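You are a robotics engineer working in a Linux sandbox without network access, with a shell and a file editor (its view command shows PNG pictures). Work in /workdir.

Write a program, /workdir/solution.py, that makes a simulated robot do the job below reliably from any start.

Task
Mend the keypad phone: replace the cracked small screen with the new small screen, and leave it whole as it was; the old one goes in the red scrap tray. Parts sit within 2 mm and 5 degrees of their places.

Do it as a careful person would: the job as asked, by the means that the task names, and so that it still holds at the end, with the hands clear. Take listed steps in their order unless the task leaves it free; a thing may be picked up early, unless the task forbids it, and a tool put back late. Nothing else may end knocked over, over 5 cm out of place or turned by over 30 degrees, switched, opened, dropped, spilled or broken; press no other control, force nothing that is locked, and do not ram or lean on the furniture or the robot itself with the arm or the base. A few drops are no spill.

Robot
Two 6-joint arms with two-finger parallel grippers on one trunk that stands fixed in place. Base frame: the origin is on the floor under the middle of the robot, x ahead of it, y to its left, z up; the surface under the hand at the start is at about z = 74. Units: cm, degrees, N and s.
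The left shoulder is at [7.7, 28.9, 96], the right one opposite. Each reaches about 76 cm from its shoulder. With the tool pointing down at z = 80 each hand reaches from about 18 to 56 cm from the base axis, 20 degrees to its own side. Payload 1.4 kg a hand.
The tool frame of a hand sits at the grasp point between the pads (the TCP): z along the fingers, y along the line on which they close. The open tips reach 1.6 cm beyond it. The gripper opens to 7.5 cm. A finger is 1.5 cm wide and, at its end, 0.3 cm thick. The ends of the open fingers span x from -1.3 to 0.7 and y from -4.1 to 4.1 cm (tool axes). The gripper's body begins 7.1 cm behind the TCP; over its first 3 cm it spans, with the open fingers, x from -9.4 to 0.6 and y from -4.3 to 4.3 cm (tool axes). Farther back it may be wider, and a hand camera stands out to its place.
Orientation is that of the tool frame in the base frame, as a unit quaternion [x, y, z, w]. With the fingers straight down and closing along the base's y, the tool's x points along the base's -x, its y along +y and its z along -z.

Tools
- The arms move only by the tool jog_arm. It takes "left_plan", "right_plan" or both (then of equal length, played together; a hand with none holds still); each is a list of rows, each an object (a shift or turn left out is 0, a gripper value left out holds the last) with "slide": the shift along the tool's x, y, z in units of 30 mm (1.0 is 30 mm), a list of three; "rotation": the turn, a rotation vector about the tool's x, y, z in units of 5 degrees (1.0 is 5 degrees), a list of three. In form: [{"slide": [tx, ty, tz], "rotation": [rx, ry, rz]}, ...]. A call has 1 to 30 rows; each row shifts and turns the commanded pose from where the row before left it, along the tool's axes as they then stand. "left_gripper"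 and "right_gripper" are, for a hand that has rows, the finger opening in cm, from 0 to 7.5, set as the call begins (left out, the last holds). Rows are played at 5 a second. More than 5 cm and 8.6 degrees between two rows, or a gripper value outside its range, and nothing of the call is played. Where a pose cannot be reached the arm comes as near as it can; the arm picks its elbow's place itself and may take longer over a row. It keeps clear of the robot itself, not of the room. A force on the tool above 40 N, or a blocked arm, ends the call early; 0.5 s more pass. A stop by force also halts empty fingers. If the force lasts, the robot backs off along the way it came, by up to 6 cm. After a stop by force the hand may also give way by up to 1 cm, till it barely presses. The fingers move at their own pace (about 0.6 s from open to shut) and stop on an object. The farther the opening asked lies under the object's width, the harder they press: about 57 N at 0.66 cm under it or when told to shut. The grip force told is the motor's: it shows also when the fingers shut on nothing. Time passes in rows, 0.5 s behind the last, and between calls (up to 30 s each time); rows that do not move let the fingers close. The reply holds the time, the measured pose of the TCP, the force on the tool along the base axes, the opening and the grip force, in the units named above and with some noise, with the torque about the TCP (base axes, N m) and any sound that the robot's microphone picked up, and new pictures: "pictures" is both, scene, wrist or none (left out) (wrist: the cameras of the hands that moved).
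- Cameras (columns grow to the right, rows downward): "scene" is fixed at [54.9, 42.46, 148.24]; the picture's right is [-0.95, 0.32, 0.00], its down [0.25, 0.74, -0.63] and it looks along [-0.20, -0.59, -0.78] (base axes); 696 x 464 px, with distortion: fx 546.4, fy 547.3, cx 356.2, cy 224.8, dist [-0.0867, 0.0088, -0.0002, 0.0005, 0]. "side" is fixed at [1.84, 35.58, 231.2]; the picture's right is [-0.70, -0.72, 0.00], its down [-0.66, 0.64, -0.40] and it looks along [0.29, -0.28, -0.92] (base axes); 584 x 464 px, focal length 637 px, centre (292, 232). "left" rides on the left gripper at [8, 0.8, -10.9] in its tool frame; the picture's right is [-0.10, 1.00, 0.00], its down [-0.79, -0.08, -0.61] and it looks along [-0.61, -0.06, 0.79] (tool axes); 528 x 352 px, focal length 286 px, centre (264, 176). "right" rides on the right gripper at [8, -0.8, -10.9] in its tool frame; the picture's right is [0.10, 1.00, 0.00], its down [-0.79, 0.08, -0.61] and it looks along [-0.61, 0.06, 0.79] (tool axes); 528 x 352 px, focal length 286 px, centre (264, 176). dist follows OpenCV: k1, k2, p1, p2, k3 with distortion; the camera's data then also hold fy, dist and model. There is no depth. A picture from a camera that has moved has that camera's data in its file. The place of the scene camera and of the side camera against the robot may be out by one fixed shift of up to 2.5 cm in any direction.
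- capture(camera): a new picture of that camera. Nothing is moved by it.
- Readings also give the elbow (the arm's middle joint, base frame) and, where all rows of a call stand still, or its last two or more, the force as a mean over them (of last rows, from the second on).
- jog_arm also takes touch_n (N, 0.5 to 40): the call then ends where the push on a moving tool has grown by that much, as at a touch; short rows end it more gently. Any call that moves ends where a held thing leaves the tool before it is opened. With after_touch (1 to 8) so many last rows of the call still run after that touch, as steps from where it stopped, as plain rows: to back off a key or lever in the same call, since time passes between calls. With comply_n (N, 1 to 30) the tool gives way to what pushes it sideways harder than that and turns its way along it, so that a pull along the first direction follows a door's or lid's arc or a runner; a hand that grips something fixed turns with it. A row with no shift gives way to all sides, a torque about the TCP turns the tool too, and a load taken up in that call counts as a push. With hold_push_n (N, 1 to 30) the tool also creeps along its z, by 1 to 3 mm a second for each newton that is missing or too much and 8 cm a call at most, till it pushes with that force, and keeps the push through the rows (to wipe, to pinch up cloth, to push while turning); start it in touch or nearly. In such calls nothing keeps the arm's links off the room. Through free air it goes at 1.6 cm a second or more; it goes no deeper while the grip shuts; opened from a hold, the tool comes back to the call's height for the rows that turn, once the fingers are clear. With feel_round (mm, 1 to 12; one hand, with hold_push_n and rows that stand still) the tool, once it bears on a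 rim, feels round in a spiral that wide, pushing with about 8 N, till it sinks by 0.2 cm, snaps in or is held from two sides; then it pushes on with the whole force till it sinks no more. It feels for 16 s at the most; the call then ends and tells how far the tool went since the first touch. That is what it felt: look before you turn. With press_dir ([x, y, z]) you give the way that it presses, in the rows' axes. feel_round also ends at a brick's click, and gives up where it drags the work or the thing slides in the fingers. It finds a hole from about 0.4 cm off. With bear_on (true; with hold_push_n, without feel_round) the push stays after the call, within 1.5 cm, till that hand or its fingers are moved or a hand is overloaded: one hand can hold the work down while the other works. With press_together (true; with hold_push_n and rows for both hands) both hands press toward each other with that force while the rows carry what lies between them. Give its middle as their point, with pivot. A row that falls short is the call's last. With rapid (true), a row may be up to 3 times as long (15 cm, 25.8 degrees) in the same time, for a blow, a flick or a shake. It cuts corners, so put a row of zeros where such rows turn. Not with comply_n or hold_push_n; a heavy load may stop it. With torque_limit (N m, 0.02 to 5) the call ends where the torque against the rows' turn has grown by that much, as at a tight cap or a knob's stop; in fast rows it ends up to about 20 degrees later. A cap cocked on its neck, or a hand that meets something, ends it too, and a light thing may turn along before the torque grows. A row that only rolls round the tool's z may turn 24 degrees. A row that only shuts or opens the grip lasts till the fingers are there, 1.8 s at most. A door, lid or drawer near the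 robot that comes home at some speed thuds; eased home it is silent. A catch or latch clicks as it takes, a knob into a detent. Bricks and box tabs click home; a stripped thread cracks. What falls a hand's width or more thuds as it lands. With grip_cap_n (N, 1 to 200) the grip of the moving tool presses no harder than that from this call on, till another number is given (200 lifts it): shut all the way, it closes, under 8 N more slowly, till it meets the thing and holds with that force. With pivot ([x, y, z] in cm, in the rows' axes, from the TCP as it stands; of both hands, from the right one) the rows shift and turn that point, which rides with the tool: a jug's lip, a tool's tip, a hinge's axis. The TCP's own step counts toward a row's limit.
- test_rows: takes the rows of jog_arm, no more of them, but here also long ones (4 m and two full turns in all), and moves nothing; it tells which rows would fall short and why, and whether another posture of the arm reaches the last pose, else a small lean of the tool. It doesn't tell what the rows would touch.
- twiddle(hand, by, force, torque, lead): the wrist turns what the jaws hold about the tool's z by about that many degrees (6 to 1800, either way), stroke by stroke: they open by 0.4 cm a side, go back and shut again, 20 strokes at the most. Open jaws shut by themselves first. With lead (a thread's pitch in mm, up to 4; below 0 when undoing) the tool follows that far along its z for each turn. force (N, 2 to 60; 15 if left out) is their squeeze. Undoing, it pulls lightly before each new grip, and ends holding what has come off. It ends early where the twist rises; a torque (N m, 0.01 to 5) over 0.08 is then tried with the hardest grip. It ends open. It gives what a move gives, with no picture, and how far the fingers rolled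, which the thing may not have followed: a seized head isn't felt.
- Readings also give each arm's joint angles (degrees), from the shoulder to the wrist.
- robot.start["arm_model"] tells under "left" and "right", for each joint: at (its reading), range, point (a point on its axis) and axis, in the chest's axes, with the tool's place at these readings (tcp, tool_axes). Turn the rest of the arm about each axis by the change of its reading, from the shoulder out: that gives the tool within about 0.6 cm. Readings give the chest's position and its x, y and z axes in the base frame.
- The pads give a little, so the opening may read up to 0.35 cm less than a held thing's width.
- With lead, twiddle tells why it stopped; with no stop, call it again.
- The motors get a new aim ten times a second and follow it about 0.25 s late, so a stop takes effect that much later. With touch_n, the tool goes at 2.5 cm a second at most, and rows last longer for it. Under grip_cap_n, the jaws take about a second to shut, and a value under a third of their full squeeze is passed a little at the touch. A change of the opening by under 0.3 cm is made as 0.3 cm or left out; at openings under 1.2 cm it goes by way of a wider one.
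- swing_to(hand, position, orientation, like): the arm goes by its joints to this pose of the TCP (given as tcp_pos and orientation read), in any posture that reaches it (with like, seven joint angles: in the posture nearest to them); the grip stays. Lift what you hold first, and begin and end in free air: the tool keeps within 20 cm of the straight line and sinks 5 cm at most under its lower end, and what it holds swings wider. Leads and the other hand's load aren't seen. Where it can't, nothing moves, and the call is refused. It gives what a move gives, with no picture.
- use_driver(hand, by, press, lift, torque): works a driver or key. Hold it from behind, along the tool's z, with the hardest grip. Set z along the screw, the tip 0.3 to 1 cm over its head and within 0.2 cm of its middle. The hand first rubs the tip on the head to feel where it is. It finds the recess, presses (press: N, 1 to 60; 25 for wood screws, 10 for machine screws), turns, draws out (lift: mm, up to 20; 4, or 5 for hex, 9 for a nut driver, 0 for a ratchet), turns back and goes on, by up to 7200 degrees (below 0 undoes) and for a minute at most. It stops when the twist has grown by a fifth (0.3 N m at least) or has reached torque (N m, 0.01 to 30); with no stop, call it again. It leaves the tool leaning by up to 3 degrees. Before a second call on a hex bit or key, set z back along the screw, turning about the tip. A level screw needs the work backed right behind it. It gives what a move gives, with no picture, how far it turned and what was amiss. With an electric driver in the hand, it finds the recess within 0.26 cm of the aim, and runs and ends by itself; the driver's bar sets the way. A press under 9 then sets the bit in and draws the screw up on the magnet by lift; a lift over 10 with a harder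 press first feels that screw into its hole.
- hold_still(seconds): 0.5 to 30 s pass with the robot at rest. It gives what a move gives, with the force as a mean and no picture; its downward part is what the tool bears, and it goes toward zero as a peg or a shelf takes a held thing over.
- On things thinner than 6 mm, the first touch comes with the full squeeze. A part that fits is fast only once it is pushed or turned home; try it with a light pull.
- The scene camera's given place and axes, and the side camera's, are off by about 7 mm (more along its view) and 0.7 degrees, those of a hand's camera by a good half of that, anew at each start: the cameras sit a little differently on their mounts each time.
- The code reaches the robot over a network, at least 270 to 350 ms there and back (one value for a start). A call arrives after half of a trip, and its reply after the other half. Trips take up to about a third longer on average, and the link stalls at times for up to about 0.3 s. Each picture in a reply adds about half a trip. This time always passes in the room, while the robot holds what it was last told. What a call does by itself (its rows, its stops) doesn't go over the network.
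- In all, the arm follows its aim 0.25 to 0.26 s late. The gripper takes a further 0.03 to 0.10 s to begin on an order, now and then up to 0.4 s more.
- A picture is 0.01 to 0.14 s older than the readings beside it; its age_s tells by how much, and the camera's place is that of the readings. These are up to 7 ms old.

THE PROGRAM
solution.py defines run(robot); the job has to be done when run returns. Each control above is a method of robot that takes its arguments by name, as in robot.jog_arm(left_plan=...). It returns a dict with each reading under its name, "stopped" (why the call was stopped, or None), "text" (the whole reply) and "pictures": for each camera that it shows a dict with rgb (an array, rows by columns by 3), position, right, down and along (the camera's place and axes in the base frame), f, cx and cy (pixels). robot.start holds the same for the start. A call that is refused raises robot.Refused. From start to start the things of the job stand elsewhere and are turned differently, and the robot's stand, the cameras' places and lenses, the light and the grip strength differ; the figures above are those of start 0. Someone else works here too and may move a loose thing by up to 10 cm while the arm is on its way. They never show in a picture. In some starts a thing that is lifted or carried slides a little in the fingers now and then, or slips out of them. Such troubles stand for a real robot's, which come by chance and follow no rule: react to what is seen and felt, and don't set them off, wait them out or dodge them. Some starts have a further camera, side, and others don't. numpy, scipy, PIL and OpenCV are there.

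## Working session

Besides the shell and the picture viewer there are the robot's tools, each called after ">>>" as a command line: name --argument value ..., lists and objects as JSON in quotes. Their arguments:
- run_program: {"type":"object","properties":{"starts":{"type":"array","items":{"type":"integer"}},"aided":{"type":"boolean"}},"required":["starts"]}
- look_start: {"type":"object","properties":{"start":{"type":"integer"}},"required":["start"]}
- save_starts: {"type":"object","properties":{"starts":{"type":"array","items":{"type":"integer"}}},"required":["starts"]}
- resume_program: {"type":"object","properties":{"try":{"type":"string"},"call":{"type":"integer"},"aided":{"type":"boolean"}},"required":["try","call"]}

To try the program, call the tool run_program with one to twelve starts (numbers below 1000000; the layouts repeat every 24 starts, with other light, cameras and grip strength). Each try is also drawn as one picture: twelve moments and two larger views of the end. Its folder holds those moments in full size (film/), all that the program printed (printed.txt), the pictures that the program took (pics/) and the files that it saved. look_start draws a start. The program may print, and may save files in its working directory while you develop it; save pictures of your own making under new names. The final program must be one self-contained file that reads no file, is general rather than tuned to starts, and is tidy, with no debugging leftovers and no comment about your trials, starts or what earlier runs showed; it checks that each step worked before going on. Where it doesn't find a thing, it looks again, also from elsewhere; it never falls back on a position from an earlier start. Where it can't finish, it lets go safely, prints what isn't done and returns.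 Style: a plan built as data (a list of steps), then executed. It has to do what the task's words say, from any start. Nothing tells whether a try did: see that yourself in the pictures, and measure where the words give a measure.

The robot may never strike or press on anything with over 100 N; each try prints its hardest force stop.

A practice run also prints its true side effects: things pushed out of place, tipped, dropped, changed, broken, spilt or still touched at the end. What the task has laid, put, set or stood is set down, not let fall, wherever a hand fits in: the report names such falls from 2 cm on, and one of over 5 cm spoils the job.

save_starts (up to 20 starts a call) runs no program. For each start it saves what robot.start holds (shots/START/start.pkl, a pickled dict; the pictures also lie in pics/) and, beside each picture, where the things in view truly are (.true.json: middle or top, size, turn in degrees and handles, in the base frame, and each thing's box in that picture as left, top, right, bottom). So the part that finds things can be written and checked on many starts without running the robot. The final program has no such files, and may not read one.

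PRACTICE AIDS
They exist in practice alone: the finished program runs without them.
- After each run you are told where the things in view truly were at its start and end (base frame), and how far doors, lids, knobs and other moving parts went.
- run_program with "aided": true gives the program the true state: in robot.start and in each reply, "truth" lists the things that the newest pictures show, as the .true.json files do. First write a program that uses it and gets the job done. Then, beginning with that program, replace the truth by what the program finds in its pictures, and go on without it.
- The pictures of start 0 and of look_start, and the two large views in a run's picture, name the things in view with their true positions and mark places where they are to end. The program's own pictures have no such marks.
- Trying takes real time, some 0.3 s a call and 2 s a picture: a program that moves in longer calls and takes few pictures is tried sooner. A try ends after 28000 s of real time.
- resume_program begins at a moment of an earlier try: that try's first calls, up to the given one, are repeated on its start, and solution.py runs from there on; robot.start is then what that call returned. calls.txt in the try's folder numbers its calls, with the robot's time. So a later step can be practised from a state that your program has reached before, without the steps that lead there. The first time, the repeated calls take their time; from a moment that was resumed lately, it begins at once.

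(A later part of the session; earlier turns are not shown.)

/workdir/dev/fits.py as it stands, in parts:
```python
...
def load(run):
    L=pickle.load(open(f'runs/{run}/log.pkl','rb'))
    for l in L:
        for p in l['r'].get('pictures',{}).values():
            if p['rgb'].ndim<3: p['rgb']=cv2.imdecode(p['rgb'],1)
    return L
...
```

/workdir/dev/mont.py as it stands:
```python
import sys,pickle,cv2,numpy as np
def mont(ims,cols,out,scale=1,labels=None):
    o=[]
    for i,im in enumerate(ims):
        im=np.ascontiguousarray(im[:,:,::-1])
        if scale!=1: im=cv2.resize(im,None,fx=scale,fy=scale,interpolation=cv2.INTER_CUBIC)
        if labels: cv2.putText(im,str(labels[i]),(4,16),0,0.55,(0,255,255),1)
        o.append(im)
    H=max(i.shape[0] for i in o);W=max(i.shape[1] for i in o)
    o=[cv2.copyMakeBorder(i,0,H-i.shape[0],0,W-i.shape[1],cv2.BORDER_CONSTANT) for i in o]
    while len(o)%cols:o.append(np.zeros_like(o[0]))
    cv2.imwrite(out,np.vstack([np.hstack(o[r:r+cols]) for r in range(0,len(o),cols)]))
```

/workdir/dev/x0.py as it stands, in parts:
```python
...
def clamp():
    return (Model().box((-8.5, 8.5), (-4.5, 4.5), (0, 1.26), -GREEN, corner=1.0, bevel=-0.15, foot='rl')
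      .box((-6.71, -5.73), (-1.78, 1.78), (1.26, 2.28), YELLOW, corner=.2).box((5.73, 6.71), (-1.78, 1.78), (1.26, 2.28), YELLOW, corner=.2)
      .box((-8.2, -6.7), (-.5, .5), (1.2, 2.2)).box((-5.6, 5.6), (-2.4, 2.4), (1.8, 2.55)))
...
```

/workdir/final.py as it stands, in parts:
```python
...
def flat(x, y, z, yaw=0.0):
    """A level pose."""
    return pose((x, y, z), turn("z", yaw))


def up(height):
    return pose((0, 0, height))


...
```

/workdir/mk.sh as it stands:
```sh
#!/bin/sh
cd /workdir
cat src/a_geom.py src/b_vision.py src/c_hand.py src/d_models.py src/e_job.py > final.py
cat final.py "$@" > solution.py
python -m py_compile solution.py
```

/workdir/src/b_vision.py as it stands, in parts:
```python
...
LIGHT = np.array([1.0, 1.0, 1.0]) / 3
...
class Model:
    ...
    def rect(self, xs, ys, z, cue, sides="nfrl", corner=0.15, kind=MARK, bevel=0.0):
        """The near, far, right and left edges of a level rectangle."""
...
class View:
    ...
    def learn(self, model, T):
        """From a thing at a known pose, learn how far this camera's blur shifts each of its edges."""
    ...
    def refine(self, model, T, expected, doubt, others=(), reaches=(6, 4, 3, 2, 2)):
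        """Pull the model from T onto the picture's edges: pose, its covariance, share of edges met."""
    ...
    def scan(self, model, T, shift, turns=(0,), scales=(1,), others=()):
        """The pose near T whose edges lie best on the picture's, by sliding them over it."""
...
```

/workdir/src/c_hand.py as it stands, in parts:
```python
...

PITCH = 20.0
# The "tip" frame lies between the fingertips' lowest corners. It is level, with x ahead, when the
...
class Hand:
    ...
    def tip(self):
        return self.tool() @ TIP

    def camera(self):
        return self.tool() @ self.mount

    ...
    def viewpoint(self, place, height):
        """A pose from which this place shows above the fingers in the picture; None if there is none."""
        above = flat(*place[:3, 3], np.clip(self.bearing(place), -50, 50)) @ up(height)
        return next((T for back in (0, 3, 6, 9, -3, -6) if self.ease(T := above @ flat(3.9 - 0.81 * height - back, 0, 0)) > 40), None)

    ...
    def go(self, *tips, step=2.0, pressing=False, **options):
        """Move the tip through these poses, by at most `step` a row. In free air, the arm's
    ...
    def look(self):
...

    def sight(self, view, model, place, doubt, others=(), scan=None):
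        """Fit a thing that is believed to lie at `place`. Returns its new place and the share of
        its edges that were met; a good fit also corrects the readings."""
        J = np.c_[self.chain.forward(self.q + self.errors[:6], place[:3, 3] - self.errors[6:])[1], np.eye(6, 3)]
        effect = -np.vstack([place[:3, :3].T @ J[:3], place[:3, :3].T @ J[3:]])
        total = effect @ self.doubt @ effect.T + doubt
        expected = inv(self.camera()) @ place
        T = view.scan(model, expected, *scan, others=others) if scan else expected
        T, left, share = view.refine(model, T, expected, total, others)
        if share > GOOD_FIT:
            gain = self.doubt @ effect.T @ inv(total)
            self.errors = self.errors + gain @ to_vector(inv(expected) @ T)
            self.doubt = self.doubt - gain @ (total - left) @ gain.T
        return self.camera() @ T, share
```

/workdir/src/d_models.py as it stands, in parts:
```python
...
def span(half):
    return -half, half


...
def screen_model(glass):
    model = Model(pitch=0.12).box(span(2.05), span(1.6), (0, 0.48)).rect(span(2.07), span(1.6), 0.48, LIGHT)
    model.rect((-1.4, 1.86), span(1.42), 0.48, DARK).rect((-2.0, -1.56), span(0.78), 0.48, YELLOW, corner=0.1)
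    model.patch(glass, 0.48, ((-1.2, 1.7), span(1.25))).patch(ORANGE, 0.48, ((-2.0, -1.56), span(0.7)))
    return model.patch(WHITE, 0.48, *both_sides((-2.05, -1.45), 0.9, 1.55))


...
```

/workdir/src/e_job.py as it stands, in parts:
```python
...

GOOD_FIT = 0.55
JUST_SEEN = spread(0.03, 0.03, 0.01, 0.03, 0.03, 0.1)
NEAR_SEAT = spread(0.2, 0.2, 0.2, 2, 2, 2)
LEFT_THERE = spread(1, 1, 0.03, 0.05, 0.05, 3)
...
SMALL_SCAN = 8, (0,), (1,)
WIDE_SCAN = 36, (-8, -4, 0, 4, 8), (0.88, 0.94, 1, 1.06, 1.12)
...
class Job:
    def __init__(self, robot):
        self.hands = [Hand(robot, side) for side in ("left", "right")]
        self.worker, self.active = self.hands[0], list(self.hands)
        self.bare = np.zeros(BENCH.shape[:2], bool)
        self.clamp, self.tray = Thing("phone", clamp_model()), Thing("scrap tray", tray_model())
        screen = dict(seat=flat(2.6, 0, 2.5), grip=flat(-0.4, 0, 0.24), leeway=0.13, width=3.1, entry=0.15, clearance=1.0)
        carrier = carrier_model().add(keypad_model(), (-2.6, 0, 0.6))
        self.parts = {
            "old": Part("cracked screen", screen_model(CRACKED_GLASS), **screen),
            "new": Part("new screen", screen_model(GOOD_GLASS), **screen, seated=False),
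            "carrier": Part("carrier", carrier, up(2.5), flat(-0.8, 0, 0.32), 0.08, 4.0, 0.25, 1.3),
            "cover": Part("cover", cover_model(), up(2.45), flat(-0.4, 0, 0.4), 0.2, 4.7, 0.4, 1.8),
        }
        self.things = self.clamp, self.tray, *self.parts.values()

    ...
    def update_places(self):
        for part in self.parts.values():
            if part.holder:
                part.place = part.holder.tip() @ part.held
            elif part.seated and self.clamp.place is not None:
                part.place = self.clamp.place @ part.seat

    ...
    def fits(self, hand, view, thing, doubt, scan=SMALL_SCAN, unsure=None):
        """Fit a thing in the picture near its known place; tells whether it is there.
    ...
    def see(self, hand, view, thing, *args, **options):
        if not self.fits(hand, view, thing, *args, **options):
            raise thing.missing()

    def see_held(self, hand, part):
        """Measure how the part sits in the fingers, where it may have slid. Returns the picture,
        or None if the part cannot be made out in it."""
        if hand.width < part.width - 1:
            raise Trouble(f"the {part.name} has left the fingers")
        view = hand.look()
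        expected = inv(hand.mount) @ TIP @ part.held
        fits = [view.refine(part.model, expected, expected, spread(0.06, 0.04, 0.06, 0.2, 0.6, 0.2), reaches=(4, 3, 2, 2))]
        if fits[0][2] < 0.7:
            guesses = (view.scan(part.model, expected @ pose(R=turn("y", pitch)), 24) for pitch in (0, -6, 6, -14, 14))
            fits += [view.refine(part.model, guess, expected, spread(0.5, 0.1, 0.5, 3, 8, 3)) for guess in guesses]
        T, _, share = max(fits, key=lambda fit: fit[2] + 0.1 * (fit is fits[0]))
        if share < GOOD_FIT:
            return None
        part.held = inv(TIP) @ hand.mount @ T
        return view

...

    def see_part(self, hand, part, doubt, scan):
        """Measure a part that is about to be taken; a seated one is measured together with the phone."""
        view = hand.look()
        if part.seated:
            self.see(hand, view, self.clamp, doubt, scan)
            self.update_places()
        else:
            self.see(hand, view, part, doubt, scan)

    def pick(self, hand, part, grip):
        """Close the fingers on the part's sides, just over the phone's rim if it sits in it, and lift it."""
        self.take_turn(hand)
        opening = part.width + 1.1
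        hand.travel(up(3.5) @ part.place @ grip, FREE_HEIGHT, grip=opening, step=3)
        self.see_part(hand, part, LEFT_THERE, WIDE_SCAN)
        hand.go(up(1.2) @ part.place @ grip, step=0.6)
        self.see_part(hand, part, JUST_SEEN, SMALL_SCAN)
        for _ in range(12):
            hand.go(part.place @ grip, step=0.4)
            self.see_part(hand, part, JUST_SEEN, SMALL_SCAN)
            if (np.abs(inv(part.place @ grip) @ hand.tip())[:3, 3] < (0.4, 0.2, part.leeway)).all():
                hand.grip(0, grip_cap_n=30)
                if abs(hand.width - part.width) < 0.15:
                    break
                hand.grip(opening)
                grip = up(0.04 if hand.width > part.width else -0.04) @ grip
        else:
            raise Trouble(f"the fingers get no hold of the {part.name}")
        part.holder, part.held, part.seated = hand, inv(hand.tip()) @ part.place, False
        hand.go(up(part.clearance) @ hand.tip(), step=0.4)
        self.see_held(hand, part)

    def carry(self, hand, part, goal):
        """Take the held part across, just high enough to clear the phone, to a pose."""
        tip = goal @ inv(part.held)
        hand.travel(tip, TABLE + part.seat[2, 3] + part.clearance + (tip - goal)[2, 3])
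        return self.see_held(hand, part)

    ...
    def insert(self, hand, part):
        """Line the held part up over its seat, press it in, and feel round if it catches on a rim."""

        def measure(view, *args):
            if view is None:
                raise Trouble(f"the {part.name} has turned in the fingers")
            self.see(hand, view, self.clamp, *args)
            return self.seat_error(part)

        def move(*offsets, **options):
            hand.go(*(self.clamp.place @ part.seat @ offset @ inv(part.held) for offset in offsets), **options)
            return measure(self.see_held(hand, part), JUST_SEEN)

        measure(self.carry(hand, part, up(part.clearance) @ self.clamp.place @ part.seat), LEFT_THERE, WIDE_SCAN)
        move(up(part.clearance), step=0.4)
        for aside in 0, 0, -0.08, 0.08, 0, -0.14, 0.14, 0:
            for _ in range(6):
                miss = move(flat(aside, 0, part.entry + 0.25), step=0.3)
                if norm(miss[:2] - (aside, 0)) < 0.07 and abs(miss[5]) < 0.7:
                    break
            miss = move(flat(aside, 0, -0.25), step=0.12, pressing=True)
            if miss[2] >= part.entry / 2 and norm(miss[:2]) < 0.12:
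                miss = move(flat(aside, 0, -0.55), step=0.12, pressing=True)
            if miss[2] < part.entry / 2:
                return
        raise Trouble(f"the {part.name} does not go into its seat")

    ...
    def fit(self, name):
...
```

```bash
cd /workdir; python - <<'EOF'
import re
def sub(path, a, b):
    s=open(path).read()
    assert s.count(a)==1, (path, a, s.count(a))
    open(path,'w').write(s.replace(a,b))
sub('src/c_hand.py','PITCH = 20.0','PITCH = 23.0')
sub('src/c_hand.py','flat(3.9 - 0.81 * height - back, 0, 0)','flat(4.1 - 0.9 * height - back, 0, 0)')
sub('src/c_hand.py','''        T = view.scan(model, expected, *scan, others=others) if scan else expected
        T, left, share = view.refine(model, T, expected, total, others)
''','''        T, left, share = view.refine(model, expected, expected, total, others)
        if share < SURE_FIT:
            searched = view.refine(model, view.scan(model, expected, *scan, others=others), expected, total, others)
            if searched[2] > share + 0.1 * (share > GOOD_FIT):
                T, left, share = searched
''')
sub('src/c_hand.py','def sight(self, view, model, place, doubt, others=(), scan=None):','def sight(self, view, model, place, doubt, others, scan):')
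sub('src/e_job.py','GOOD_FIT = 0.55\n','GOOD_FIT, SURE_FIT = 0.55, 0.85\n')
sub('src/e_job.py','fit[2] + 0.1 * (fit is fits[0])','fit[2] + 0.2 * (fit is fits[0] and fit[2] > GOOD_FIT)')
sub('src/e_job.py','flat(-0.8, 0, 0.32), 0.08,','flat(-0.8, 0, 0.37), 0.06,')
sub('src/e_job.py','''        self.things = self.clamp''','''        self.parts["new"].model.rows = self.parts["old"].model.rows  # what is learnt of one screen holds for both
        self.things = self.clamp''')
sub('src/e_job.py','''    def see_part(self, hand, part, doubt, scan):
        """Measure a part that is about to be taken; a seated one is measured together with the phone."""
        view = hand.look()
        if part.seated:
            self.see(hand, view, self.clamp, doubt, scan)
            self.update_places()
        else:
            self.see(hand, view, part, doubt, scan)
''','''    def see_part(self, hand, part, *args, **options):
        """Measure a part that is about to be taken; a seated one is measured by way of the phone."""
        view = hand.look()
        self.see(hand, view, self.clamp if part.seated else part, *args, **options)
        self.update_places()
        return view
''')
sub('src/e_job.py','''        self.see_part(hand, part, JUST_SEEN, SMALL_SCAN)
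        for _ in range(12):
            hand.go(part.place @ grip, step=0.4)
            self.see_part(hand, part, JUST_SEEN, SMALL_SCAN)
            if (np.abs(inv(part.place @ grip) @ hand.tip())[:3, 3] < (0.4, 0.2, part.leeway)).all():
''','''        self.see_part(hand, part, JUST_SEEN)
        for _ in range(14):
            hand.go(part.place @ grip, step=0.4)
            view = self.see_part(hand, part, JUST_SEEN, unsure=part)
            if (np.abs(inv(part.place @ grip) @ hand.tip())[:3, 3] < (0.4, 0.2, part.leeway)).all():
                if part.seated and hand is self.worker:
                    view.learn(part.model, inv(hand.camera()) @ part.place)
''')
sub('src/e_job.py','''        measure(self.carry(hand, part, up(part.clearance) @ self.clamp.place @ part.seat), LEFT_THERE, WIDE_SCAN)
        move(up(part.clearance), step=0.4)
        for aside in 0, 0, -0.08, 0.08, 0, -0.14, 0.14, 0:
''','''        beside = flat(-1, 5.5 * hand.sign, part.clearance)
        measure(self.carry(hand, part, self.clamp.place @ part.seat @ beside), LEFT_THERE, WIDE_SCAN)
        move(up(part.clearance), step=0.8)
        for count, aside in enumerate((0, 0, -0.08, 0.08, 0, -0.14, 0.14, 0)):
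            inside = part.entry * (0.5 + 0.05 * count)
''')
sub('src/e_job.py','if miss[2] >= part.entry / 2 and','if miss[2] >= inside and')
sub('src/e_job.py','if miss[2] < part.entry / 2:','if miss[2] < inside:')
sub('src/e_job.py','press it in, and feel round if it catches on a rim.','press it in, and try again a little aside if it catches on a rim.')
sub('src/d_models.py','.rect(span(2.07), span(1.6), 0.48, LIGHT)','.rect(span(2.07), span(1.6), 0.48, LIGHT, "nrl")')
EOF
./mk.sh dev/spy.py; grep -n "see_part\|SMALL_SCAN" src/e_job.py
```

```text
10:SMALL_SCAN = 8, (0,), (1,)
72:    def fits(self, hand, view, thing, doubt, scan=SMALL_SCAN, unsure=None):
178:    def see_part(self, hand, part, *args, **options):
190:        self.see_part(hand, part, LEFT_THERE, WIDE_SCAN)
192:        self.see_part(hand, part, JUST_SEEN)
195:            view = self.see_part(hand, part, JUST_SEEN, unsure=part)
```

>>> run_program --starts '[23,7,8,9,10,11,12,13]' --aided true

```text
start 23: the program ran to its end; ended at 273 s after 187 calls; force stops 0; side effects: none; picture: runs/016_start23/film.png
truly, at the start (base frame, cm): new small screen middle [48.8, 19.7, 75.3], turned -64.0 degrees; steel carrier middle [51.0, 4.0, 76.9], turned -90.0 degrees; keypad middle [48.4, 4.0, 77.4], turned -90.0 degrees; keypad phone body middle [51.0, 4.0, 76.3], turned -90.0 degrees; blue phone cover middle [51.0, 4.0, 77.0], turned -90.0 degrees; cracked small screen middle [53.6, 4.0, 76.8], turned -90.0 degrees; red scrap tray top [48.9, -16.8, 74.4], turned -118.0 degrees; red scrap tray middle [48.9, -16.8, 74.5], turned -118.0 degrees; blue parts tray middle [48.8, 19.7, 74.5], turned -64.0 degrees; phone clamp middle [51.0, 4.0, 75.2], turned -90.0 degrees
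truly, at the end (base frame, cm): new small screen middle [53.6, 4.0, 76.8], turned -90.0 degrees; steel carrier middle [51.0, 4.0, 76.9], turned -90.0 degrees; keypad middle [48.4, 4.0, 77.4], turned -90.0 degrees; keypad phone body middle [51.0, 4.0, 76.3], turned -90.0 degrees; blue phone cover middle [51.0, 4.0, 77.0], turned -90.0 degrees; cracked small screen middle [48.8, -16.5, 74.6], turned -75.0 degrees; red scrap tray top [48.9, -16.6, 74.4], turned -118.0 degrees; blue parts tray middle [48.8, 19.7, 74.5], turned -64.0 degrees; red scrap tray middle [48.9, -16.6, 74.5], turned -118.0 degrees; phone clamp middle [51.0, 4.0, 75.2], turned -90.0 degrees
The phone is mended.

start 7: the program ran to its end; ended at 196 s after 120 calls; force stops 0; side effects: none; picture: runs/016_start7/film.png
truly, at the start (base frame, cm): new small screen middle [55.1, 19.1, 75.3], turned -103.0 degrees; steel carrier middle [51.0, 4.0, 76.9], turned -90.0 degrees; keypad middle [48.4, 4.0, 77.4], turned -90.0 degrees; keypad phone body middle [51.0, 4.0, 76.3], turned -90.0 degrees; blue phone cover middle [51.0, 4.0, 77.0], turned -90.0 degrees; cracked small screen middle [53.6, 4.0, 76.8], turned -90.0 degrees; red scrap tray top [50.2, -18.0, 74.4], turned -62.0 degrees; red scrap tray middle [50.2, -18.0, 74.5], turned -62.0 degrees; blue parts tray middle [55.1, 19.1, 74.5], turned -103.0 degrees; phone clamp middle [51.0, 4.0, 75.2], turned -90.0 degrees; keypad phone leaflet middle [74.9, 9.1, 87.3], turned -90.0 degrees
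truly, at the end (base frame, cm): new small screen middle [55.1, 19.1, 75.3], turned -103.0 degrees; steel carrier middle [37.3, 20.8, 74.4], turned -86.0 degrees; keypad middle [34.7, 20.6, 74.9], turned -87.0 degrees; keypad phone body middle [51.0, 4.0, 76.3], turned -90.0 degrees; blue phone cover middle [34.9, 13.8, 74.5], turned -87.0 degrees; cracked small screen middle [53.6, 4.0, 76.8], turned -90.0 degrees; red scrap tray top [50.2, -18.0, 74.4], turned -62.0 degrees; red scrap tray middle [50.2, -18.0, 74.5], turned -62.0 degrees; blue parts tray middle [55.1, 19.1, 74.5], turned -103.0 degrees; phone clamp middle [51.0, 4.0, 75.2], turned -90.0 degrees
put the cracked screen in the scrap tray: the phone is not where it was
put the cracked screen in the scrap tray: the phone is not where it was
put the cracked screen in the scrap tray: the phone is not where it was
put the cracked screen in the scrap tray: the phone is not where it was
put the cracked screen in the scrap tray: the phone is not where it was
put the cracked screen in the scrap tray: the phone is not where it was
Not done: put the cracked screen in the scrap tray; fit the new screen; put the carrier and the keypad back; put the cover back; press the cover home

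start 8: the program ran to its end; ended at 278 s after 176 calls; force stops 0; side effects: none; picture: runs/016_start8/film.png
truly, at the start (base frame, cm): new small screen middle [49.8, 17.9, 75.3], turned -69.0 degrees; steel carrier middle [51.0, -6.0, 76.9], turned -90.0 degrees; keypad middle [48.4, -6.0, 77.4], turned -90.0 degrees; keypad phone body middle [51.0, -6.0, 76.3], turned -90.0 degrees; blue phone cover middle [51.0, -6.0, 77.0], turned -90.0 degrees; cracked small screen middle [53.6, -6.0, 76.8], turned -90.0 degrees; red scrap tray top [52.2, -25.2, 74.4], turned -119.0 degrees; red scrap tray middle [52.2, -25.2, 74.5], turned -119.0 degrees; blue parts tray middle [49.8, 17.9, 74.5], turned -69.0 degrees; phone clamp middle [51.0, -6.0, 75.2], turned -90.0 degrees
truly, at the end (base frame, cm): new small screen middle [53.6, -6.0, 76.8], turned -90.0 degrees; steel carrier middle [51.0, -6.0, 76.9], turned -90.0 degrees; keypad middle [48.4, -6.0, 77.4], turned -90.0 degrees; keypad phone body middle [51.0, -6.0, 76.3], turned -90.0 degrees; blue phone cover middle [51.0, -6.0, 77.0], turned -90.0 degrees; cracked small screen middle [52.2, -25.3, 74.6], turned -86.0 degrees; red scrap tray top [52.2, -25.2, 74.4], turned -119.0 degrees; blue parts tray middle [49.8, 17.9, 74.5], turned -69.0 degrees; red scrap tray middle [52.2, -25.2, 74.5], turned -119.0 degrees; phone clamp middle [51.0, -6.0, 75.2], turned -90.0 degrees
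The phone is mended.

start 9: the program ran to its end; ended at 182 s after 104 calls; force stops 0; side effects: none; picture: runs/016_start9/film.png
truly, at the start (base frame, cm): new small screen middle [49.4, 22.6, 75.3], turned -69.0 degrees; steel carrier middle [51.0, 4.0, 76.9], turned -90.0 degrees; keypad middle [48.4, 4.0, 77.4], turned -90.0 degrees; keypad phone body middle [51.0, 4.0, 76.3], turned -90.0 degrees; blue phone cover middle [51.0, 4.0, 77.0], turned -90.0 degrees; cracked small screen middle [53.6, 4.0, 76.8], turned -90.0 degrees; red scrap tray top [44.8, -17.0, 74.4], turned -57.0 degrees; blue parts tray middle [49.4, 22.6, 74.5], turned -69.0 degrees; red scrap tray middle [44.8, -17.0, 74.5], turned -57.0 degrees; phone clamp middle [51.0, 4.0, 75.2], turned -90.0 degrees
truly, at the end (base frame, cm): new small screen middle [49.4, 22.6, 75.3], turned -69.0 degrees; steel carrier middle [36.1, 8.4, 74.4], turned -90.0 degrees; keypad middle [33.5, 8.4, 74.9], turned -90.0 degrees; keypad phone body middle [51.0, 4.0, 76.3], turned -90.0 degrees; blue phone cover middle [35.8, 16.0, 74.5], turned -89.0 degrees; cracked small screen middle [53.6, 4.0, 76.8], turned -90.0 degrees; red scrap tray top [44.8, -17.0, 74.4], turned -57.0 degrees; red scrap tray middle [44.8, -17.0, 74.5], turned -57.0 degrees; blue parts tray middle [49.4, 22.6, 74.5], turned -69.0 degrees; phone clamp middle [51.0, 4.0, 75.2], turned -90.0 degrees
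put the cracked screen in the scrap tray: the phone is not where it was
put the cracked screen in the scrap tray: the phone is not where it was
put the cracked screen in the scrap tray: the phone is not where it was
put the cracked screen in the scrap tray: the phone is not where it was
put the cracked screen in the scrap tray: the phone is not where it was
put the cracked screen in the scrap tray: the phone is not where it was
Not done: put the cracked screen in the scrap tray; fit the new screen; put the carrier and the keypad back; put the cover back; press the cover home

start 10: the program ran to its end; ended at 336 s after 227 calls; force stops 0; side effects: none; picture: runs/016_start10/film.png
truly, at the start (base frame, cm): new small screen middle [53.6, 24.8, 75.3], turned -110.0 degrees; steel carrier middle [51.0, 9.0, 76.9], turned -90.0 degrees; keypad middle [48.4, 9.0, 77.4], turned -90.0 degrees; keypad phone body middle [51.0, 9.0, 76.3], turned -90.0 degrees; blue phone cover middle [51.0, 9.0, 77.0], turned -90.0 degrees; cracked small screen middle [53.6, 9.0, 76.8], turned -90.0 degrees; red scrap tray top [52.7, -14.4, 74.4], turned -61.0 degrees; red scrap tray middle [52.7, -14.4, 74.5], turned -61.0 degrees; blue parts tray middle [53.6, 24.8, 74.5], turned -110.0 degrees; phone clamp middle [51.0, 9.0, 75.2], turned -90.0 degrees
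truly, at the end (base frame, cm): new small screen middle [53.6, 9.0, 76.8], turned -90.0 degrees; steel carrier middle [51.0, 9.0, 76.9], turned -90.0 degrees; keypad middle [48.4, 9.1, 77.4], turned -90.0 degrees; keypad phone body middle [51.0, 9.0, 76.3], turned -90.0 degrees; blue phone cover middle [51.0, 9.0, 77.0], turned -90.0 degrees; cracked small screen middle [52.8, -14.2, 74.6], turned -73.0 degrees; red scrap tray top [52.7, -14.4, 74.4], turned -61.0 degrees; blue parts tray middle [53.6, 24.8, 74.5], turned -110.0 degrees; red scrap tray middle [52.7, -14.4, 74.5], turned -61.0 degrees; phone clamp middle [51.0, 9.0, 75.2], turned -90.0 degrees
put the cover back: the cover is not where it was
The phone is mended.

start 11: the program ran to its end; ended at 363 s after 198 calls; force stops 0; side effects: none; picture: runs/016_start11/film.png
truly, at the start (base frame, cm): new small screen middle [56.6, 14.2, 75.3], turned -106.0 degrees; keypad middle [48.4, -6.0, 77.4], turned -90.0 degrees; keypad phone body middle [51.0, -6.0, 76.3], turned -90.0 degrees; blue phone cover middle [51.0, -6.0, 77.0], turned -90.0 degrees; cracked small screen middle [53.6, -6.0, 76.8], turned -90.0 degrees; red scrap tray top [45.7, -20.4, 74.4], turned -83.0 degrees; red scrap tray middle [45.7, -20.4, 74.5], turned -83.0 degrees; phone clamp middle [51.0, -6.0, 75.2], turned -90.0 degrees; blue parts tray middle [56.6, 14.2, 74.5], turned -106.0 degrees
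truly, at the end (base frame, cm): new small screen middle [53.6, -6.0, 76.8], turned -90.0 degrees; steel carrier middle [46.9, -25.5, 75.4], turned -88.0 degrees; keypad middle [44.3, -25.4, 75.8], turned -88.0 degrees; keypad phone body middle [51.0, -6.0, 76.3], turned -90.0 degrees; blue phone cover middle [34.8, -10.6, 74.5], turned -92.0 degrees; cracked small screen middle [45.9, -20.4, 74.6], turned -79.0 degrees; red scrap tray top [45.7, -20.4, 74.4], turned -83.0 degrees; red scrap tray middle [45.7, -20.4, 74.5], turned -83.0 degrees; blue parts tray middle [56.6, 14.2, 74.5], turned -106.0 degrees; phone clamp middle [51.0, -6.0, 75.2], turned -90.0 degrees
fit the new screen: the new screen is not where it was
put the carrier and the keypad back: the right hand was stopped: stopped in row 8 (right hand): the held thing left the tool; the commanded pose is now the measured one
put the carrier and the keypad back: the right hand was stopped: out of reach
put the carrier and the keypad back: the right hand was stopped: out of reach
put the carrier and the keypad back: the right hand was stopped: out of reach
put the carrier and the keypad back: the right hand was stopped: out of reach
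put the carrier and the keypad back: the right hand was stopped: out of reach
Not done: put the carrier and the keypad back; put the cover back; press the cover home

start 12: the program ran to its end; ended at 329 s after 215 calls; force stops 0; side effects: none; picture: runs/016_start12/film.png
truly, at the start (base frame, cm): new small screen middle [50.0, 27.4, 75.3], turned -94.0 degrees; steel carrier middle [51.0, 14.0, 76.9], turned -90.0 degrees; keypad middle [48.4, 14.0, 77.4], turned -90.0 degrees; keypad phone body middle [51.0, 14.0, 76.3], turned -90.0 degrees; blue phone cover middle [51.0, 14.0, 77.0], turned -90.0 degrees; cracked small screen middle [53.6, 14.0, 76.8], turned -90.0 degrees; red scrap tray top [45.8, -1.9, 74.4], turned -120.0 degrees; red scrap tray middle [45.8, -1.9, 74.5], turned -120.0 degrees; blue parts tray middle [50.0, 27.4, 74.5], turned -94.0 degrees; phone clamp middle [51.0, 14.0, 75.2], turned -90.0 degrees
truly, at the end (base frame, cm): new small screen middle [53.6, 14.0, 76.8], turned -90.0 degrees; steel carrier middle [51.0, 14.0, 76.9], turned -90.0 degrees; keypad middle [48.4, 14.0, 77.4], turned -90.0 degrees; keypad phone body middle [51.0, 14.0, 76.3], turned -90.0 degrees; blue phone cover middle [51.0, 14.0, 77.0], turned -90.0 degrees; cracked small screen middle [46.2, -2.4, 74.6], turned -57.0 degrees; red scrap tray top [46.0, -2.2, 74.4], turned -120.0 degrees; blue parts tray middle [50.0, 27.4, 74.5], turned -94.0 degrees; phone clamp middle [51.0, 14.0, 75.2], turned -90.0 degrees; red scrap tray middle [46.0, -2.2, 74.5], turned -120.0 degrees
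put the cracked screen in the scrap tray: the scrap tray is not where it was
The phone is mended.

start 13: the program ran to its end; ended at 324 s after 221 calls; force stops 0; side effects: none; picture: runs/016_start13/film.png
truly, at the start (base frame, cm): new small screen middle [51.3, 19.2, 75.3], turned -65.0 degrees; steel carrier middle [51.0, -6.0, 76.9], turned -90.0 degrees; keypad middle [48.4, -6.0, 77.4], turned -90.0 degrees; keypad phone body middle [51.0, -6.0, 76.3], turned -90.0 degrees; blue phone cover middle [51.0, -6.0, 77.0], turned -90.0 degrees; cracked small screen middle [53.6, -6.0, 76.8], turned -90.0 degrees; red scrap tray top [49.8, -26.9, 74.4], turned -109.0 degrees; phone clamp middle [51.0, -6.0, 75.2], turned -90.0 degrees; red scrap tray middle [49.8, -26.9, 74.5], turned -109.0 degrees; blue parts tray middle [51.3, 19.2, 74.5], turned -65.0 degrees
truly, at the end (base frame, cm): new small screen middle [53.6, -6.0, 76.8], turned -90.0 degrees; steel carrier middle [51.0, -6.0, 76.9], turned -90.0 degrees; keypad middle [48.4, -6.0, 77.4], turned -90.0 degrees; keypad phone body middle [51.0, -6.0, 76.3], turned -90.0 degrees; blue phone cover middle [51.0, -6.0, 77.0], turned -90.0 degrees; cracked small screen middle [49.7, -26.3, 74.6], turned -87.0 degrees; red scrap tray top [49.8, -26.3, 74.4], turned -109.0 degrees; red scrap tray middle [49.8, -26.3, 74.5], turned -109.0 degrees; blue parts tray middle [51.3, 19.2, 74.5], turned -65.0 degrees; phone clamp middle [51.0, -6.0, 75.2], turned -90.0 degrees
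put the cracked screen in the scrap tray: the scrap tray is not where it was
fit the new screen: the new screen is not where it was
The phone is mended.
```

```bash
cd /workdir; grep -n -B9 -m1 "TROUBLE" runs/016_start7/trace.txt | cut -c1-210; grep -n -B6 -m1 "TROUBLE" runs/016_start9/trace.txt | cut -c1-210; echo; grep -n -B8 -A22 -m1 "TROUBLE" runs/016_start13/trace.txt | cut -c1-210
```

```text
43-#52 held carrier 0.89  [ 0.05 -0.02 -0.04 -0.14  0.1  -0.02] w 3.97 true [50.9, 4.0, 77.9] 0.0 0
44-#52 == set_down left carrier 
45-#54 held carrier 0.80  [ 0.04 -0.01 -0.03 -0.15  0.19  0.1 ] w 3.97 true [37.1, 20.8, 76.0] 4.0 0
46-#55    TEXT ['stopped in row 10 (left hand): the force on the tool changed by as much as was asked; the '] [0.6, -1.2, 0.4]
47-#56 held carrier 0.91  [ 0.03 -0.01 -0.02 -0.14  0.53  0.22] w 3.97 true [37.3, 20.8, 74.4] 4.0 0
48-#59 see carrier 0.88 tip [ 0.06 -0.03  3.26  0.1  -0.68 -0.04] at [39.08 21.14 74.04  0.    0.    0.15] true [37.3, 20.8, 74.4] 4.0 0
49-#61 free [36.   -0.25]
50-#61 == pick left cracked screen 
51-#63 see phone 0.15  at [52.03  4.14 74.   -0.03  0.02 -3.7 ] tip/cracked screen [-0.42  0.27  3.04] 
52:#63 !!TROUBLE the phone is not where it was
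45-#54 held carrier 0.84  [-0.06 -0.02  0.07  0.03  0.17 -0.12] w 3.96 true [36.0, 8.7, 75.8] 1.0 0
46-#55    TEXT ['stopped in row 10 (left hand): the force on the tool changed by as much as was asked; the '] [0.7, 0.1, 2.3]
47-#56 held carrier 0.93  [-0.06 -0.02  0.07  0.06  0.4  -0.04] w 3.96 true [36.0, 8.6, 74.4] 1.0 0
48-#59 see carrier 0.77 tip [-0.16  0.29  3.4   0.19 -0.24  0.77] at [36.5   6.57 74.06  0.    0.01 -0.72] true [36.1, 8.4, 74.4] 0.0 0
49-#59 == pick right cracked screen 
50-#62 see phone 0.23  at [51.29  1.85 74.    0.01 -0.01 -1.25] tip/cracked screen [ 0.08 -0.23  3.53] 
51:#62 !!TROUBLE the phone is not where it was

50-#60 == pick right cracked screen 
51-#62 see phone 0.99  at [51.45 -4.46 74.01 -0.05 -0.03  2.68] tip/cracked screen [-0.02  0.15  3.8 ] 
52-#64 see phone 0.95  tip/cracked screen [ 0.08 -0.06  1.18] 
53-#66 see phone 0.86  tip/cracked screen [ 0.03 -0.09  0.09] 
54-#67 grip 3.1 27.8
55-#69 held cracked screen 1.00  [-0.07 -0.   -0.07 -0.26 -0.15 -0.16] w 3.1 true [53.5, -6.0, 77.3] 0.0 0
56-#71 held cracked screen 0.94  [-0.07 -0.01 -0.07 -0.23 -0.16 -0.16] w 3.1 true [49.3, -27.4, 77.9] 2.0 1
57-#72 see scrap tray 0.46  at [ 50.29 -25.67  74.01   0.01   0.03 -16.41] true [49.8, -26.9, 74.5] -19.0 0
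58:#72 !!TROUBLE the scrap tray is not where it was
59-#73 free [36.75  0.  ]
60-#73 == set_down right cracked screen 
61-#75 held cracked screen 1.00  [-0.05 -0.   -0.09 -0.19 -0.2  -0.19] w 3.1 true [36.4, -1.4, 75.8] -2.0 1
62-#76    TEXT ['stopped in row 9 (right hand): the force on the tool changed by as much as was asked; the '] [-0.4, 0.5, 1.0]
63-#77 held cracked screen 1.00  [-0.03  0.   -0.1  -0.17 -0.19 -0.19] w 3.1 true [36.4, -1.3, 74.3] -2.0 1
64-#80 see cracked screen 0.98 tip [ 0.01 -0.03  3.5   0.22  0.18  0.03] at [36.77  0.09 74.    0.   -0.    0.33] true [36.4, -1.3, 74.3] -2.0 0
65-#80 == find scrap tray right
66-#82 spot right scrap tray [ 50.75 -25.    74.   -18.  ]
67-#84 spot right scrap tray [ 50.5 -25.   74.  -12. ]
68-#84 see scrap tray 1.00  at [ 50.59 -25.19  74.01   0.03   0.02 -15.25] true [49.8, -26.9, 74.5] -19.0 0
69-#84 == pick right cracked screen 
70-#86 see cracked screen 0.98 tip [-0.24 -0.13  3.57  0.07  0.42 -0.54] at [36.87  0.23 74.    0.   -0.    0.85] true [36.4, -1.3, 74.3] -2.0 0
71-#88 see cracked screen 0.99 tip [ 0.05 -0.06  1.21  0.2   0.09 -0.2 ] at [36.86  0.22 74.    0.   -0.01  0.85] true [36.4, -1.3, 74.3] -2.0 0
72-#90 see cracked screen 0.98 tip [ 0.05 -0.06 -0.04  0.17  0.23 -0.14] at [36.86  0.23 74.    0.   -0.01  0.85] true [36.4, -1.3, 74.3] -2.0 0
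73-#91 grip 3.1 28.1
74-#93 held cracked screen 1.00  [-0.05  0.02  0.13  0.05 -0.04  0.27] w 3.1 true [36.4, -1.4, 75.1] -2.0 0
75-#95 held cracked screen 0.79  [-0.05  0.    0.13  0.03 -0.21  0.3 ] w 3.1 true [50.0, -26.6, 77.9] 2.0 0
76-#96 see scrap tray 1.00  at [ 50.71 -25.22  73.99   0.02   0.02 -15.68] true [49.8, -26.9, 74.5] -19.0 0
77-#96 == set_down right cracked screen 
78-#98 held cracked screen 1.00  [-0.05  0.    0.13  0.01 -0.04  0.32] w 3.1 true [49.7, -26.7, 76.4] 3.0 1
79-#99    TEXT ['stopped in row 11 (right hand): the force on the tool changed by as much as was asked; the'] [-0.5, 0.6, 2.8]
80-#100 held cracked screen 1.00  [-0.05  0.    0.13 -0.    0.08  0.33] w 3.1 true [49.7, -26.7, 74.7] 3.0 1
```

```bash
cd /workdir; grep -n -A70 "== fit carrier" runs/016_start11/trace.txt | head -75 | cut -c1-210
```

```text
(no output)
```

```bash
cd /workdir; sed -n 100,125p runs/016_start13/trace.txt | grep -n tray | cut -c1-200; grep -n "scrap tray" runs/016_start13/trace.txt runs/016_start12/trace.txt runs/016_start23/trace.txt | cut -c1-200;  grep -n -B12 -A40 -m1 "left the tool" runs/016_start11/trace.txt | cut -c1-220
```

```text
runs/016_start13/trace.txt:16:#14 == find scrap tray right
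runs/016_start13/trace.txt:17:#16 spot right scrap tray [ 51.5 -25.5  74.  -18. ]
runs/016_start13/trace.txt:18:#18 spot right scrap tray [ 50.5 -25.5  74.  -18. ]
runs/016_start13/trace.txt:19:#18 see scrap tray 1.00  at [ 50.29 -25.67  74.01   0.01   0.03 -16.41] true [49.8, -26.9, 74.5] -19.0 0
runs/016_start13/trace.txt:57:#72 see scrap tray 0.46  at [ 50.29 -25.67  74.01   0.01   0.03 -16.41] true [49.8, -26.9, 74.5] -19.0 0
runs/016_start13/trace.txt:58:#72 !!TROUBLE the scrap tray is not where it was
runs/016_start13/trace.txt:65:#80 == find scrap tray right
runs/016_start13/trace.txt:66:#82 spot right scrap tray [ 50.75 -25.    74.   -18.  ]
runs/016_start13/trace.txt:67:#84 spot right scrap tray [ 50.5 -25.   74.  -12. ]
runs/016_start13/trace.txt:68:#84 see scrap tray 1.00  at [ 50.59 -25.19  74.01   0.03   0.02 -15.25] true [49.8, -26.9, 74.5] -19.0 0
runs/016_start13/trace.txt:76:#96 see scrap tray 1.00  at [ 50.71 -25.22  73.99   0.02   0.02 -15.68] true [49.8, -26.9, 74.5] -19.0 0
runs/016_start12/trace.txt:16:#14 == find scrap tray right
runs/016_start12/trace.txt:17:#16 spot right scrap tray [ 45.75  -1.    74.   -24.  ]
runs/016_start12/trace.txt:18:#18 spot right scrap tray [ 46.25  -0.75  74.   -30.  ]
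runs/016_start12/trace.txt:19:#18 see scrap tray 0.96  at [ 46.27  -0.64  74.    -0.04  -0.04 -27.72] true [45.8, -1.9, 74.5] -30.0 0
runs/016_start12/trace.txt:68:#90 see scrap tray 0.31  at [ 46.27  -0.64  74.    -0.04  -0.04 -27.72] true [45.8, -1.9, 74.5] -30.0 0
runs/016_start12/trace.txt:69:#90 !!TROUBLE the scrap tray is not where it was
runs/016_start12/trace.txt:76:#98 == find scrap tray right
runs/016_start12/trace.txt:77:#100 spot right scrap tray [ 46.75  -1.75  74.   -30.  ]
runs/016_start12/trace.txt:78:#102 spot right scrap tray [ 46.5   -1.75  74.   -30.  ]
runs/016_start12/trace.txt:79:#102 see scrap tray 0.70  at [ 46.3   -1.73  73.99   0.01  -0.01 -28.37] true [45.8, -1.9, 74.5] -30.0 0
runs/016_start12/trace.txt:87:#114 see scrap tray 1.00  at [ 46.35  -1.82  73.99   0.01  -0.02 -28.09] true [45.8, -1.9, 74.5] -30.0 0
runs/016_start23/trace.txt:16:#14 == find scrap tray right
runs/016_start23/trace.txt:17:#16 spot right scrap tray [ 49.25 -16.    74.   -24.  ]
runs/016_start23/trace.txt:18:#18 spot right scrap tray [ 49.5 -16.5  74.  -24. ]
runs/016_start23/trace.txt:19:#18 see scrap tray 1.00  at [ 49.32 -16.34  73.99  -0.02  -0.02 -25.93] true [48.9, -16.8, 74.5] -28.0 0
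runs/016_start23/trace.txt:74:#102 see scrap tray 1.00  at [ 49.22 -16.82  73.99  -0.02  -0.02 -26.34] true [48.9, -16.8, 74.5] -28.0 0
102-#126 see phone 0.95  new screen [ 0.06  0.07  0.11  0.21 -0.27  0.11] F [-1.7, -1.3, 1.7] 
103-#128 held new screen 1.00  [-0.07 -0.01  0.01  0.07  0.24  0.28] w 3.1 true [53.6, -6.0, 76.8] 0.0 0
104-#128 see phone 0.94  new screen [ 0.09  0.03  0.06  0.07 -0.08  0.07] F [-2.0, -0.4, 6.6] 
105-#131 see phone 0.98  
106-#131 see new screen 1.00 tip [ 0.12  0.    3.32 -0.17 -0.06 -0.31] seat [ 0.03  0.   -0.01  0.04  0.03  0.15] true [53.6, -6.0, 76.8] 0.0 0
107-#131 == pick right carrier 
108-#133 see carrier 0.79 tip [ 0.4  -0.19  3.7  -0.1  -0.78 -0.16] at [ 46.02 -30.73  74.02   0.     0.01  -0.43] true [44.9, -32.0, 74.4] -3.0 0
109-#135 see carrier 0.81 tip [ 0.01 -0.16  1.29  0.12 -0.22 -0.15] at [ 46.02 -30.73  74.02   0.     0.    -0.44] true [44.9, -32.0, 74.4] -3.0 0
110-#137 see carrier 0.78 tip [-0.    0.06 -0.03  0.12 -0.07 -0.15] at [ 46.01 -30.72  74.01   0.     0.    -0.44] true [44.9, -32.0, 74.4] -3.0 0
111-#138 grip 3.98 31.1
112-#140 held carrier 0.78  [-0.03  0.01  0.07 -0.3  -0.11 -0.07] w 3.98 true [44.9, -32.0, 75.5] -3.0 0
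113-#140 == insert right carrier
114:#141    TEXT ['stopped in row 8 (right hand): the held thing left the tool; the commanded pose is now the'] [1.1, -0.5, -0.2]
115-#141 !!TROUBLE the right hand was stopped: stopped in row 8 (right hand): the held thing left the tool; the commanded pose is now the measured one
116-#142 == find carrier right
117-#144 spot right carrier None
118-#146 spot right carrier None
119-#148 spot right carrier None
120-#150 spot right carrier None
121-#152 spot right carrier None
122-#153    TEXT ['right hand out of reach, approached as far as the arm can: row 6 (row 6: the arm would mee'] [-0.4, 0.8, -1.0]
123-#153 !!TROUBLE the right hand was stopped: out of reach
124-#153 == find carrier right
125-#155 spot right carrier None
126-#157 spot right carrier None
127-#159 spot right carrier None
128-#161 spot right carrier None
129-#163 spot right carrier None
130-#164    TEXT ['right hand out of reach, approached as far as the arm can: row 6 (row 6: the arm would mee'] [0.3, 0.2, 0.5]
131-#164 !!TROUBLE the right hand was stopped: out of reach
132-#164 == find carrier right
133-#166 spot right carrier None
134-#168 spot right carrier None
135-#170 spot right carrier None
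136-#172 spot right carrier None
137-#174 spot right carrier None
138-#175    TEXT ['right hand out of reach, approached as far as the arm can: row 6 (row 6: the arm would mee'] [1.1, -0.8, 0.8]
139-#175 !!TROUBLE the right hand was stopped: out of reach
140-#175 == find carrier right
141-#177 spot right carrier None
142-#179 spot right carrier None
143-#181 spot right carrier None
144-#183 spot right carrier None
145-#185 spot right carrier None
146-#186    TEXT ['right hand out of reach, approached as far as the arm can: row 6 (row 6: the arm would mee'] [0.3, 0.1, 0.7]
147-#186 !!TROUBLE the right hand was stopped: out of reach
148-#186 == find carrier right
149-#188 spot right carrier None
150-#190 spot right carrier None
151-#192 spot right carrier None
152-#194 spot right carrier None
153-#196 spot right carrier None
154-#197    TEXT ['right hand out of reach, approached as far as the arm can: row 6 (row 6: the arm would mee'] [0.1, -0.5, -0.5]
```

```bash
cd /workdir; python dev/fits.py 016_start7:63,016_start9:62,016_start13:72 0,352,0,528 1
```

```text
(no output)
```

View /workdir/pics/a.png

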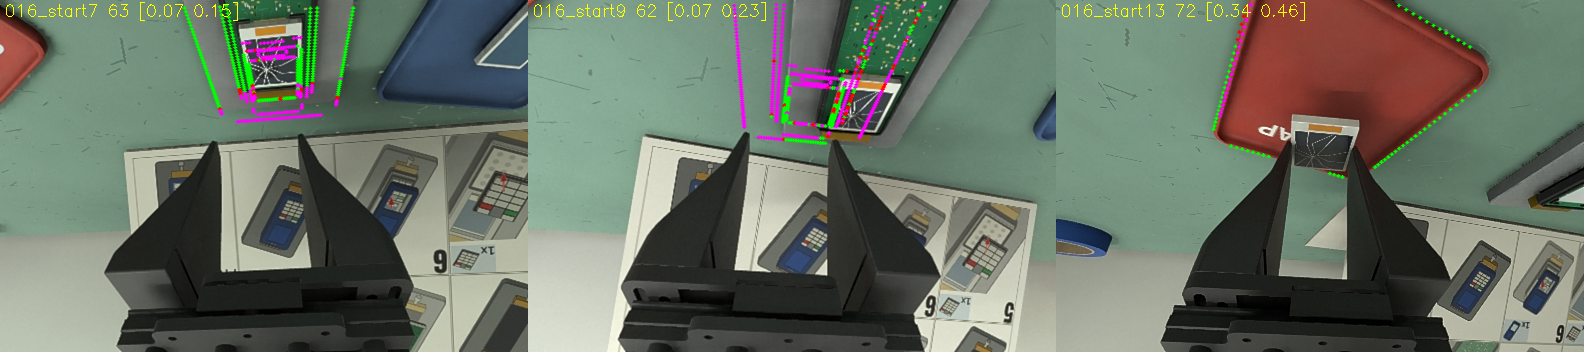

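```bash
cd /workdir; sed -n 1,75p runs/016_start7/trace.txt | cut -c1-190; python - <<'EOF'
import pickle,numpy as np
np.set_printoptions(precision=2,suppress=True,linewidth=200)
L=pickle.load(open('/workdir/runs/016_start7/log.pkl','rb'))
last=None
for k,l in enumerate(L[:80]):
    e=l['st']['left']['errors']
    if last is None or np.abs(e-last).max()>.3: print(k,e,l['st']['left']['q'].round()); last=e
EOF
```

```text
#0 calibrate left 0.96
#0 calibrate right 0.93
#0 == find phone left
#3 spot left phone [48.75  5.75 74.   -6.  ]
#5 spot left phone [50.5   5.25 74.   -6.  ]
#5 see phone 0.86  at [51.3   4.2  74.15 -0.01  0.09 -3.8 ] 
#5 == find new screen left
#7 spot left new screen [ 55.75  19.    75.2  -18.  ]
#9 spot left new screen [ 56.75  19.75  74.   -18.  ]
#9 see new screen 1.00 tip [-0.84 -1.24  5.63  0.22  0.1   1.92] at [ 56.18  19.95  74.94  -0.18   0.61 -16.27] true [55.1, 19.1, 75.3] -13.0 0
#9 see new screen 1.00 tip [-0.84 -1.22  5.65 -0.05  0.33  1.88] at [ 56.23  19.94  75.02  -0.     0.   -16.22] true [55.1, 19.1, 75.3] -13.0 0
#9 == find phone right
#12 spot right phone [51.   3.5 74.   0. ]
#14 spot right phone [51.25  3.5  74.    0.  ]
#14 see phone 0.90  at [51.61  3.74 74.02 -0.01 -0.    0.6 ] 
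#14 == find scrap tray right
#16 spot right scrap tray [ 50.5  -18.25  74.    30.  ]
#18 spot right scrap tray [ 50.5 -18.5  74.   30. ]
#18 see scrap tray 1.00  at [ 50.82 -18.42  74.    -0.01   0.01  29.04] true [50.2, -18.0, 74.5] 28.0 0
#18 == find phone left
#21 spot left phone [52.  4. 74. -6.]
#23 spot left phone [52.25  4.   74.   -6.  ]
#23 see phone 0.90  at [51.92  4.3  74.   -0.02  0.01 -3.82] 
#25 free [36.25 14.  ]
#25 == pick left cover 
#27 see phone 0.99  at [52.08  4.41 74.   -0.03  0.02 -3.58] tip/cover [-0.03 -0.31  3.5 ] 
#29 see phone 0.99  tip/cover [-0.03 -0.05  1.48] 
#31 see phone 0.98  tip/cover [ 0.09  0.06 -0.04] 
#32 grip 4.7 31.3
#33    TEXT ['heard: pop'] [3.5, -1.4, -1.3]
#34 held cover 0.97  [-0.15  0.01  0.1  -0.02  0.09 -0.2 ] w 4.7 true [51.1, 4.0, 78.6] 0.0 0
#34 == set_down left cover 
#36 held cover 0.95  [-0.14  0.    0.1  -0.08  0.05 -0.21] w 4.7 true [34.9, 13.8, 76.2] 3.0 0
#37    TEXT ['stopped in row 11 (left hand): the force on the tool changed by as much as was asked; the '] [-0.4, -1.0, 3.3]
#38 held cover 1.00  [-0.12  0.    0.09 -0.15  0.06 -0.24] w 4.7 true [34.9, 13.8, 74.5] 3.0 0
#41 see cover 1.00 tip [0.06 0.13 3.09 0.1  0.09 0.6 ] at [36.35 14.05 73.99 -0.    0.   -0.27] true [34.9, 13.8, 74.5] 3.0 0
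#43 free [39.   21.25]
#43 == pick left carrier 
#45 see phone 0.83  at [52.03  4.13 74.   -0.03  0.03 -3.69] tip/carrier [-0.01  0.06  3.45] 
#47 see phone 0.88  tip/carrier [-0.06 -0.02  1.42] 
#49 see phone 0.96  tip/carrier [-0.1  -0.11  0.06] 
#50 grip 3.97 26.2
#52 held carrier 0.89  [ 0.05 -0.02 -0.04 -0.14  0.1  -0.02] w 3.97 true [50.9, 4.0, 77.9] 0.0 0
#52 == set_down left carrier 
#54 held carrier 0.80  [ 0.04 -0.01 -0.03 -0.15  0.19  0.1 ] w 3.97 true [37.1, 20.8, 76.0] 4.0 0
#55    TEXT ['stopped in row 10 (left hand): the force on the tool changed by as much as was asked; the '] [0.6, -1.2, 0.4]
#56 held carrier 0.91  [ 0.03 -0.01 -0.02 -0.14  0.53  0.22] w 3.97 true [37.3, 20.8, 74.4] 4.0 0
#59 see carrier 0.88 tip [ 0.06 -0.03  3.26  0.1  -0.68 -0.04] at [39.08 21.14 74.04  0.    0.    0.15] true [37.3, 20.8, 74.4] 4.0 0
#61 free [36.   -0.25]
#61 == pick left cracked screen 
#63 see phone 0.15  at [52.03  4.14 74.   -0.03  0.02 -3.7 ] tip/cracked screen [-0.42  0.27  3.04] 
#63 !!TROUBLE the phone is not where it was
#63 == find phone left
#65 spot left phone [55.25  0.5  74.   -6.  ]
#67 spot left phone [65.75  3.   74.    0.  ]
#67 see phone 0.16  at [65.75  3.   74.    0.    0.    0.  ] 
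#69 spot left phone [53.  3. 74. -6.]
#71 spot left phone [53.    3.25 74.   -6.  ]
#71 see phone 0.99  at [51.86  4.15 74.01 -0.01 -0.03 -3.83] 
#73 free [36.   -0.25]
#73 == pick left cracked screen 
#75 see phone 0.99  at [51.87  4.47 73.96 -0.03 -0.   -3.38] tip/cracked screen [ 0.69 -0.79  4.57] 
#77 see phone 0.18  tip/cracked screen [ 0.33 -0.22  1.52] 
#77 !!TROUBLE the phone is not where it was
#77 == find phone left
#79 spot left phone [54.5   1.25 74.   -6.  ]
#81 spot left phone [54.    1.75 74.   -6.  ]
#81 see phone 1.00  at [52.09  3.61 74.08 -0.   -0.09 -4.03] 
#83 free [36.   -0.25]
#83 == pick left cracked screen 
#85 see phone 0.11  at [52.09  3.61 74.08 -0.   -0.09 -4.03] tip/cracked screen [-0.54  0.24  2.6 ] 
#85 !!TROUBLE the phone is not where it was
#85 == find phone left
#87 spot left phone [ 57.25  -1.5   74.   -12.  ]
#89 spot left phone [64.    3.75 74.    0.  ]
0 [0. 0. 0. 0. 0. 0. 0. 0. 0.] [18. 17. 90. 74. 90. 18.]
5 [-0.18 -0.24 -0.46 -3.19 -2.34  0.97 -1.23  1.55 -0.06] [29. 24. 99. 34. 90.  0.]
9 [-0.03  0.33 -1.01 -3.35 -2.4   0.95 -1.12  1.61 -0.04] [14. 48. 72. 41. 92. -1.]
27 [ 0.45  1.71 -3.13 -3.22 -1.81  1.31 -1.37  1.83 -0.01] [ 31.  57.  58.  49. 102.  25.]
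29 [ 0.58  1.39 -2.77 -3.44 -1.75  1.42 -1.32  1.87 -0.  ] [ 31.  58.  59.  46. 102.  25.]
45 [ 0.54  1.75 -2.98 -3.65 -1.79  1.52 -1.35  1.85  0.05] [ 31.  56.  58.  50. 102.  25.]
47 [ 0.57  1.33 -2.47 -3.79 -1.8   1.61 -1.26  1.85  0.06] [ 31.  58.  60.  46. 102.  25.]
59 [ 0.57  1.1  -2.26 -4.17 -1.8   1.6  -1.21  1.79  0.01] [ 19.  20. 129.  14. 100.  16.]
71 [ 0.75  0.89 -1.74 -3.41 -1.56  1.52 -1.15  1.91 -0.03] [30. 38. 78. 47. 92. -2.]
75 [ 1.18  1.27 -4.49 -3.89 -1.63  2.18 -1.06  2.12  0.01] [ 30.  67.  39.  59. 102.  23.]
```

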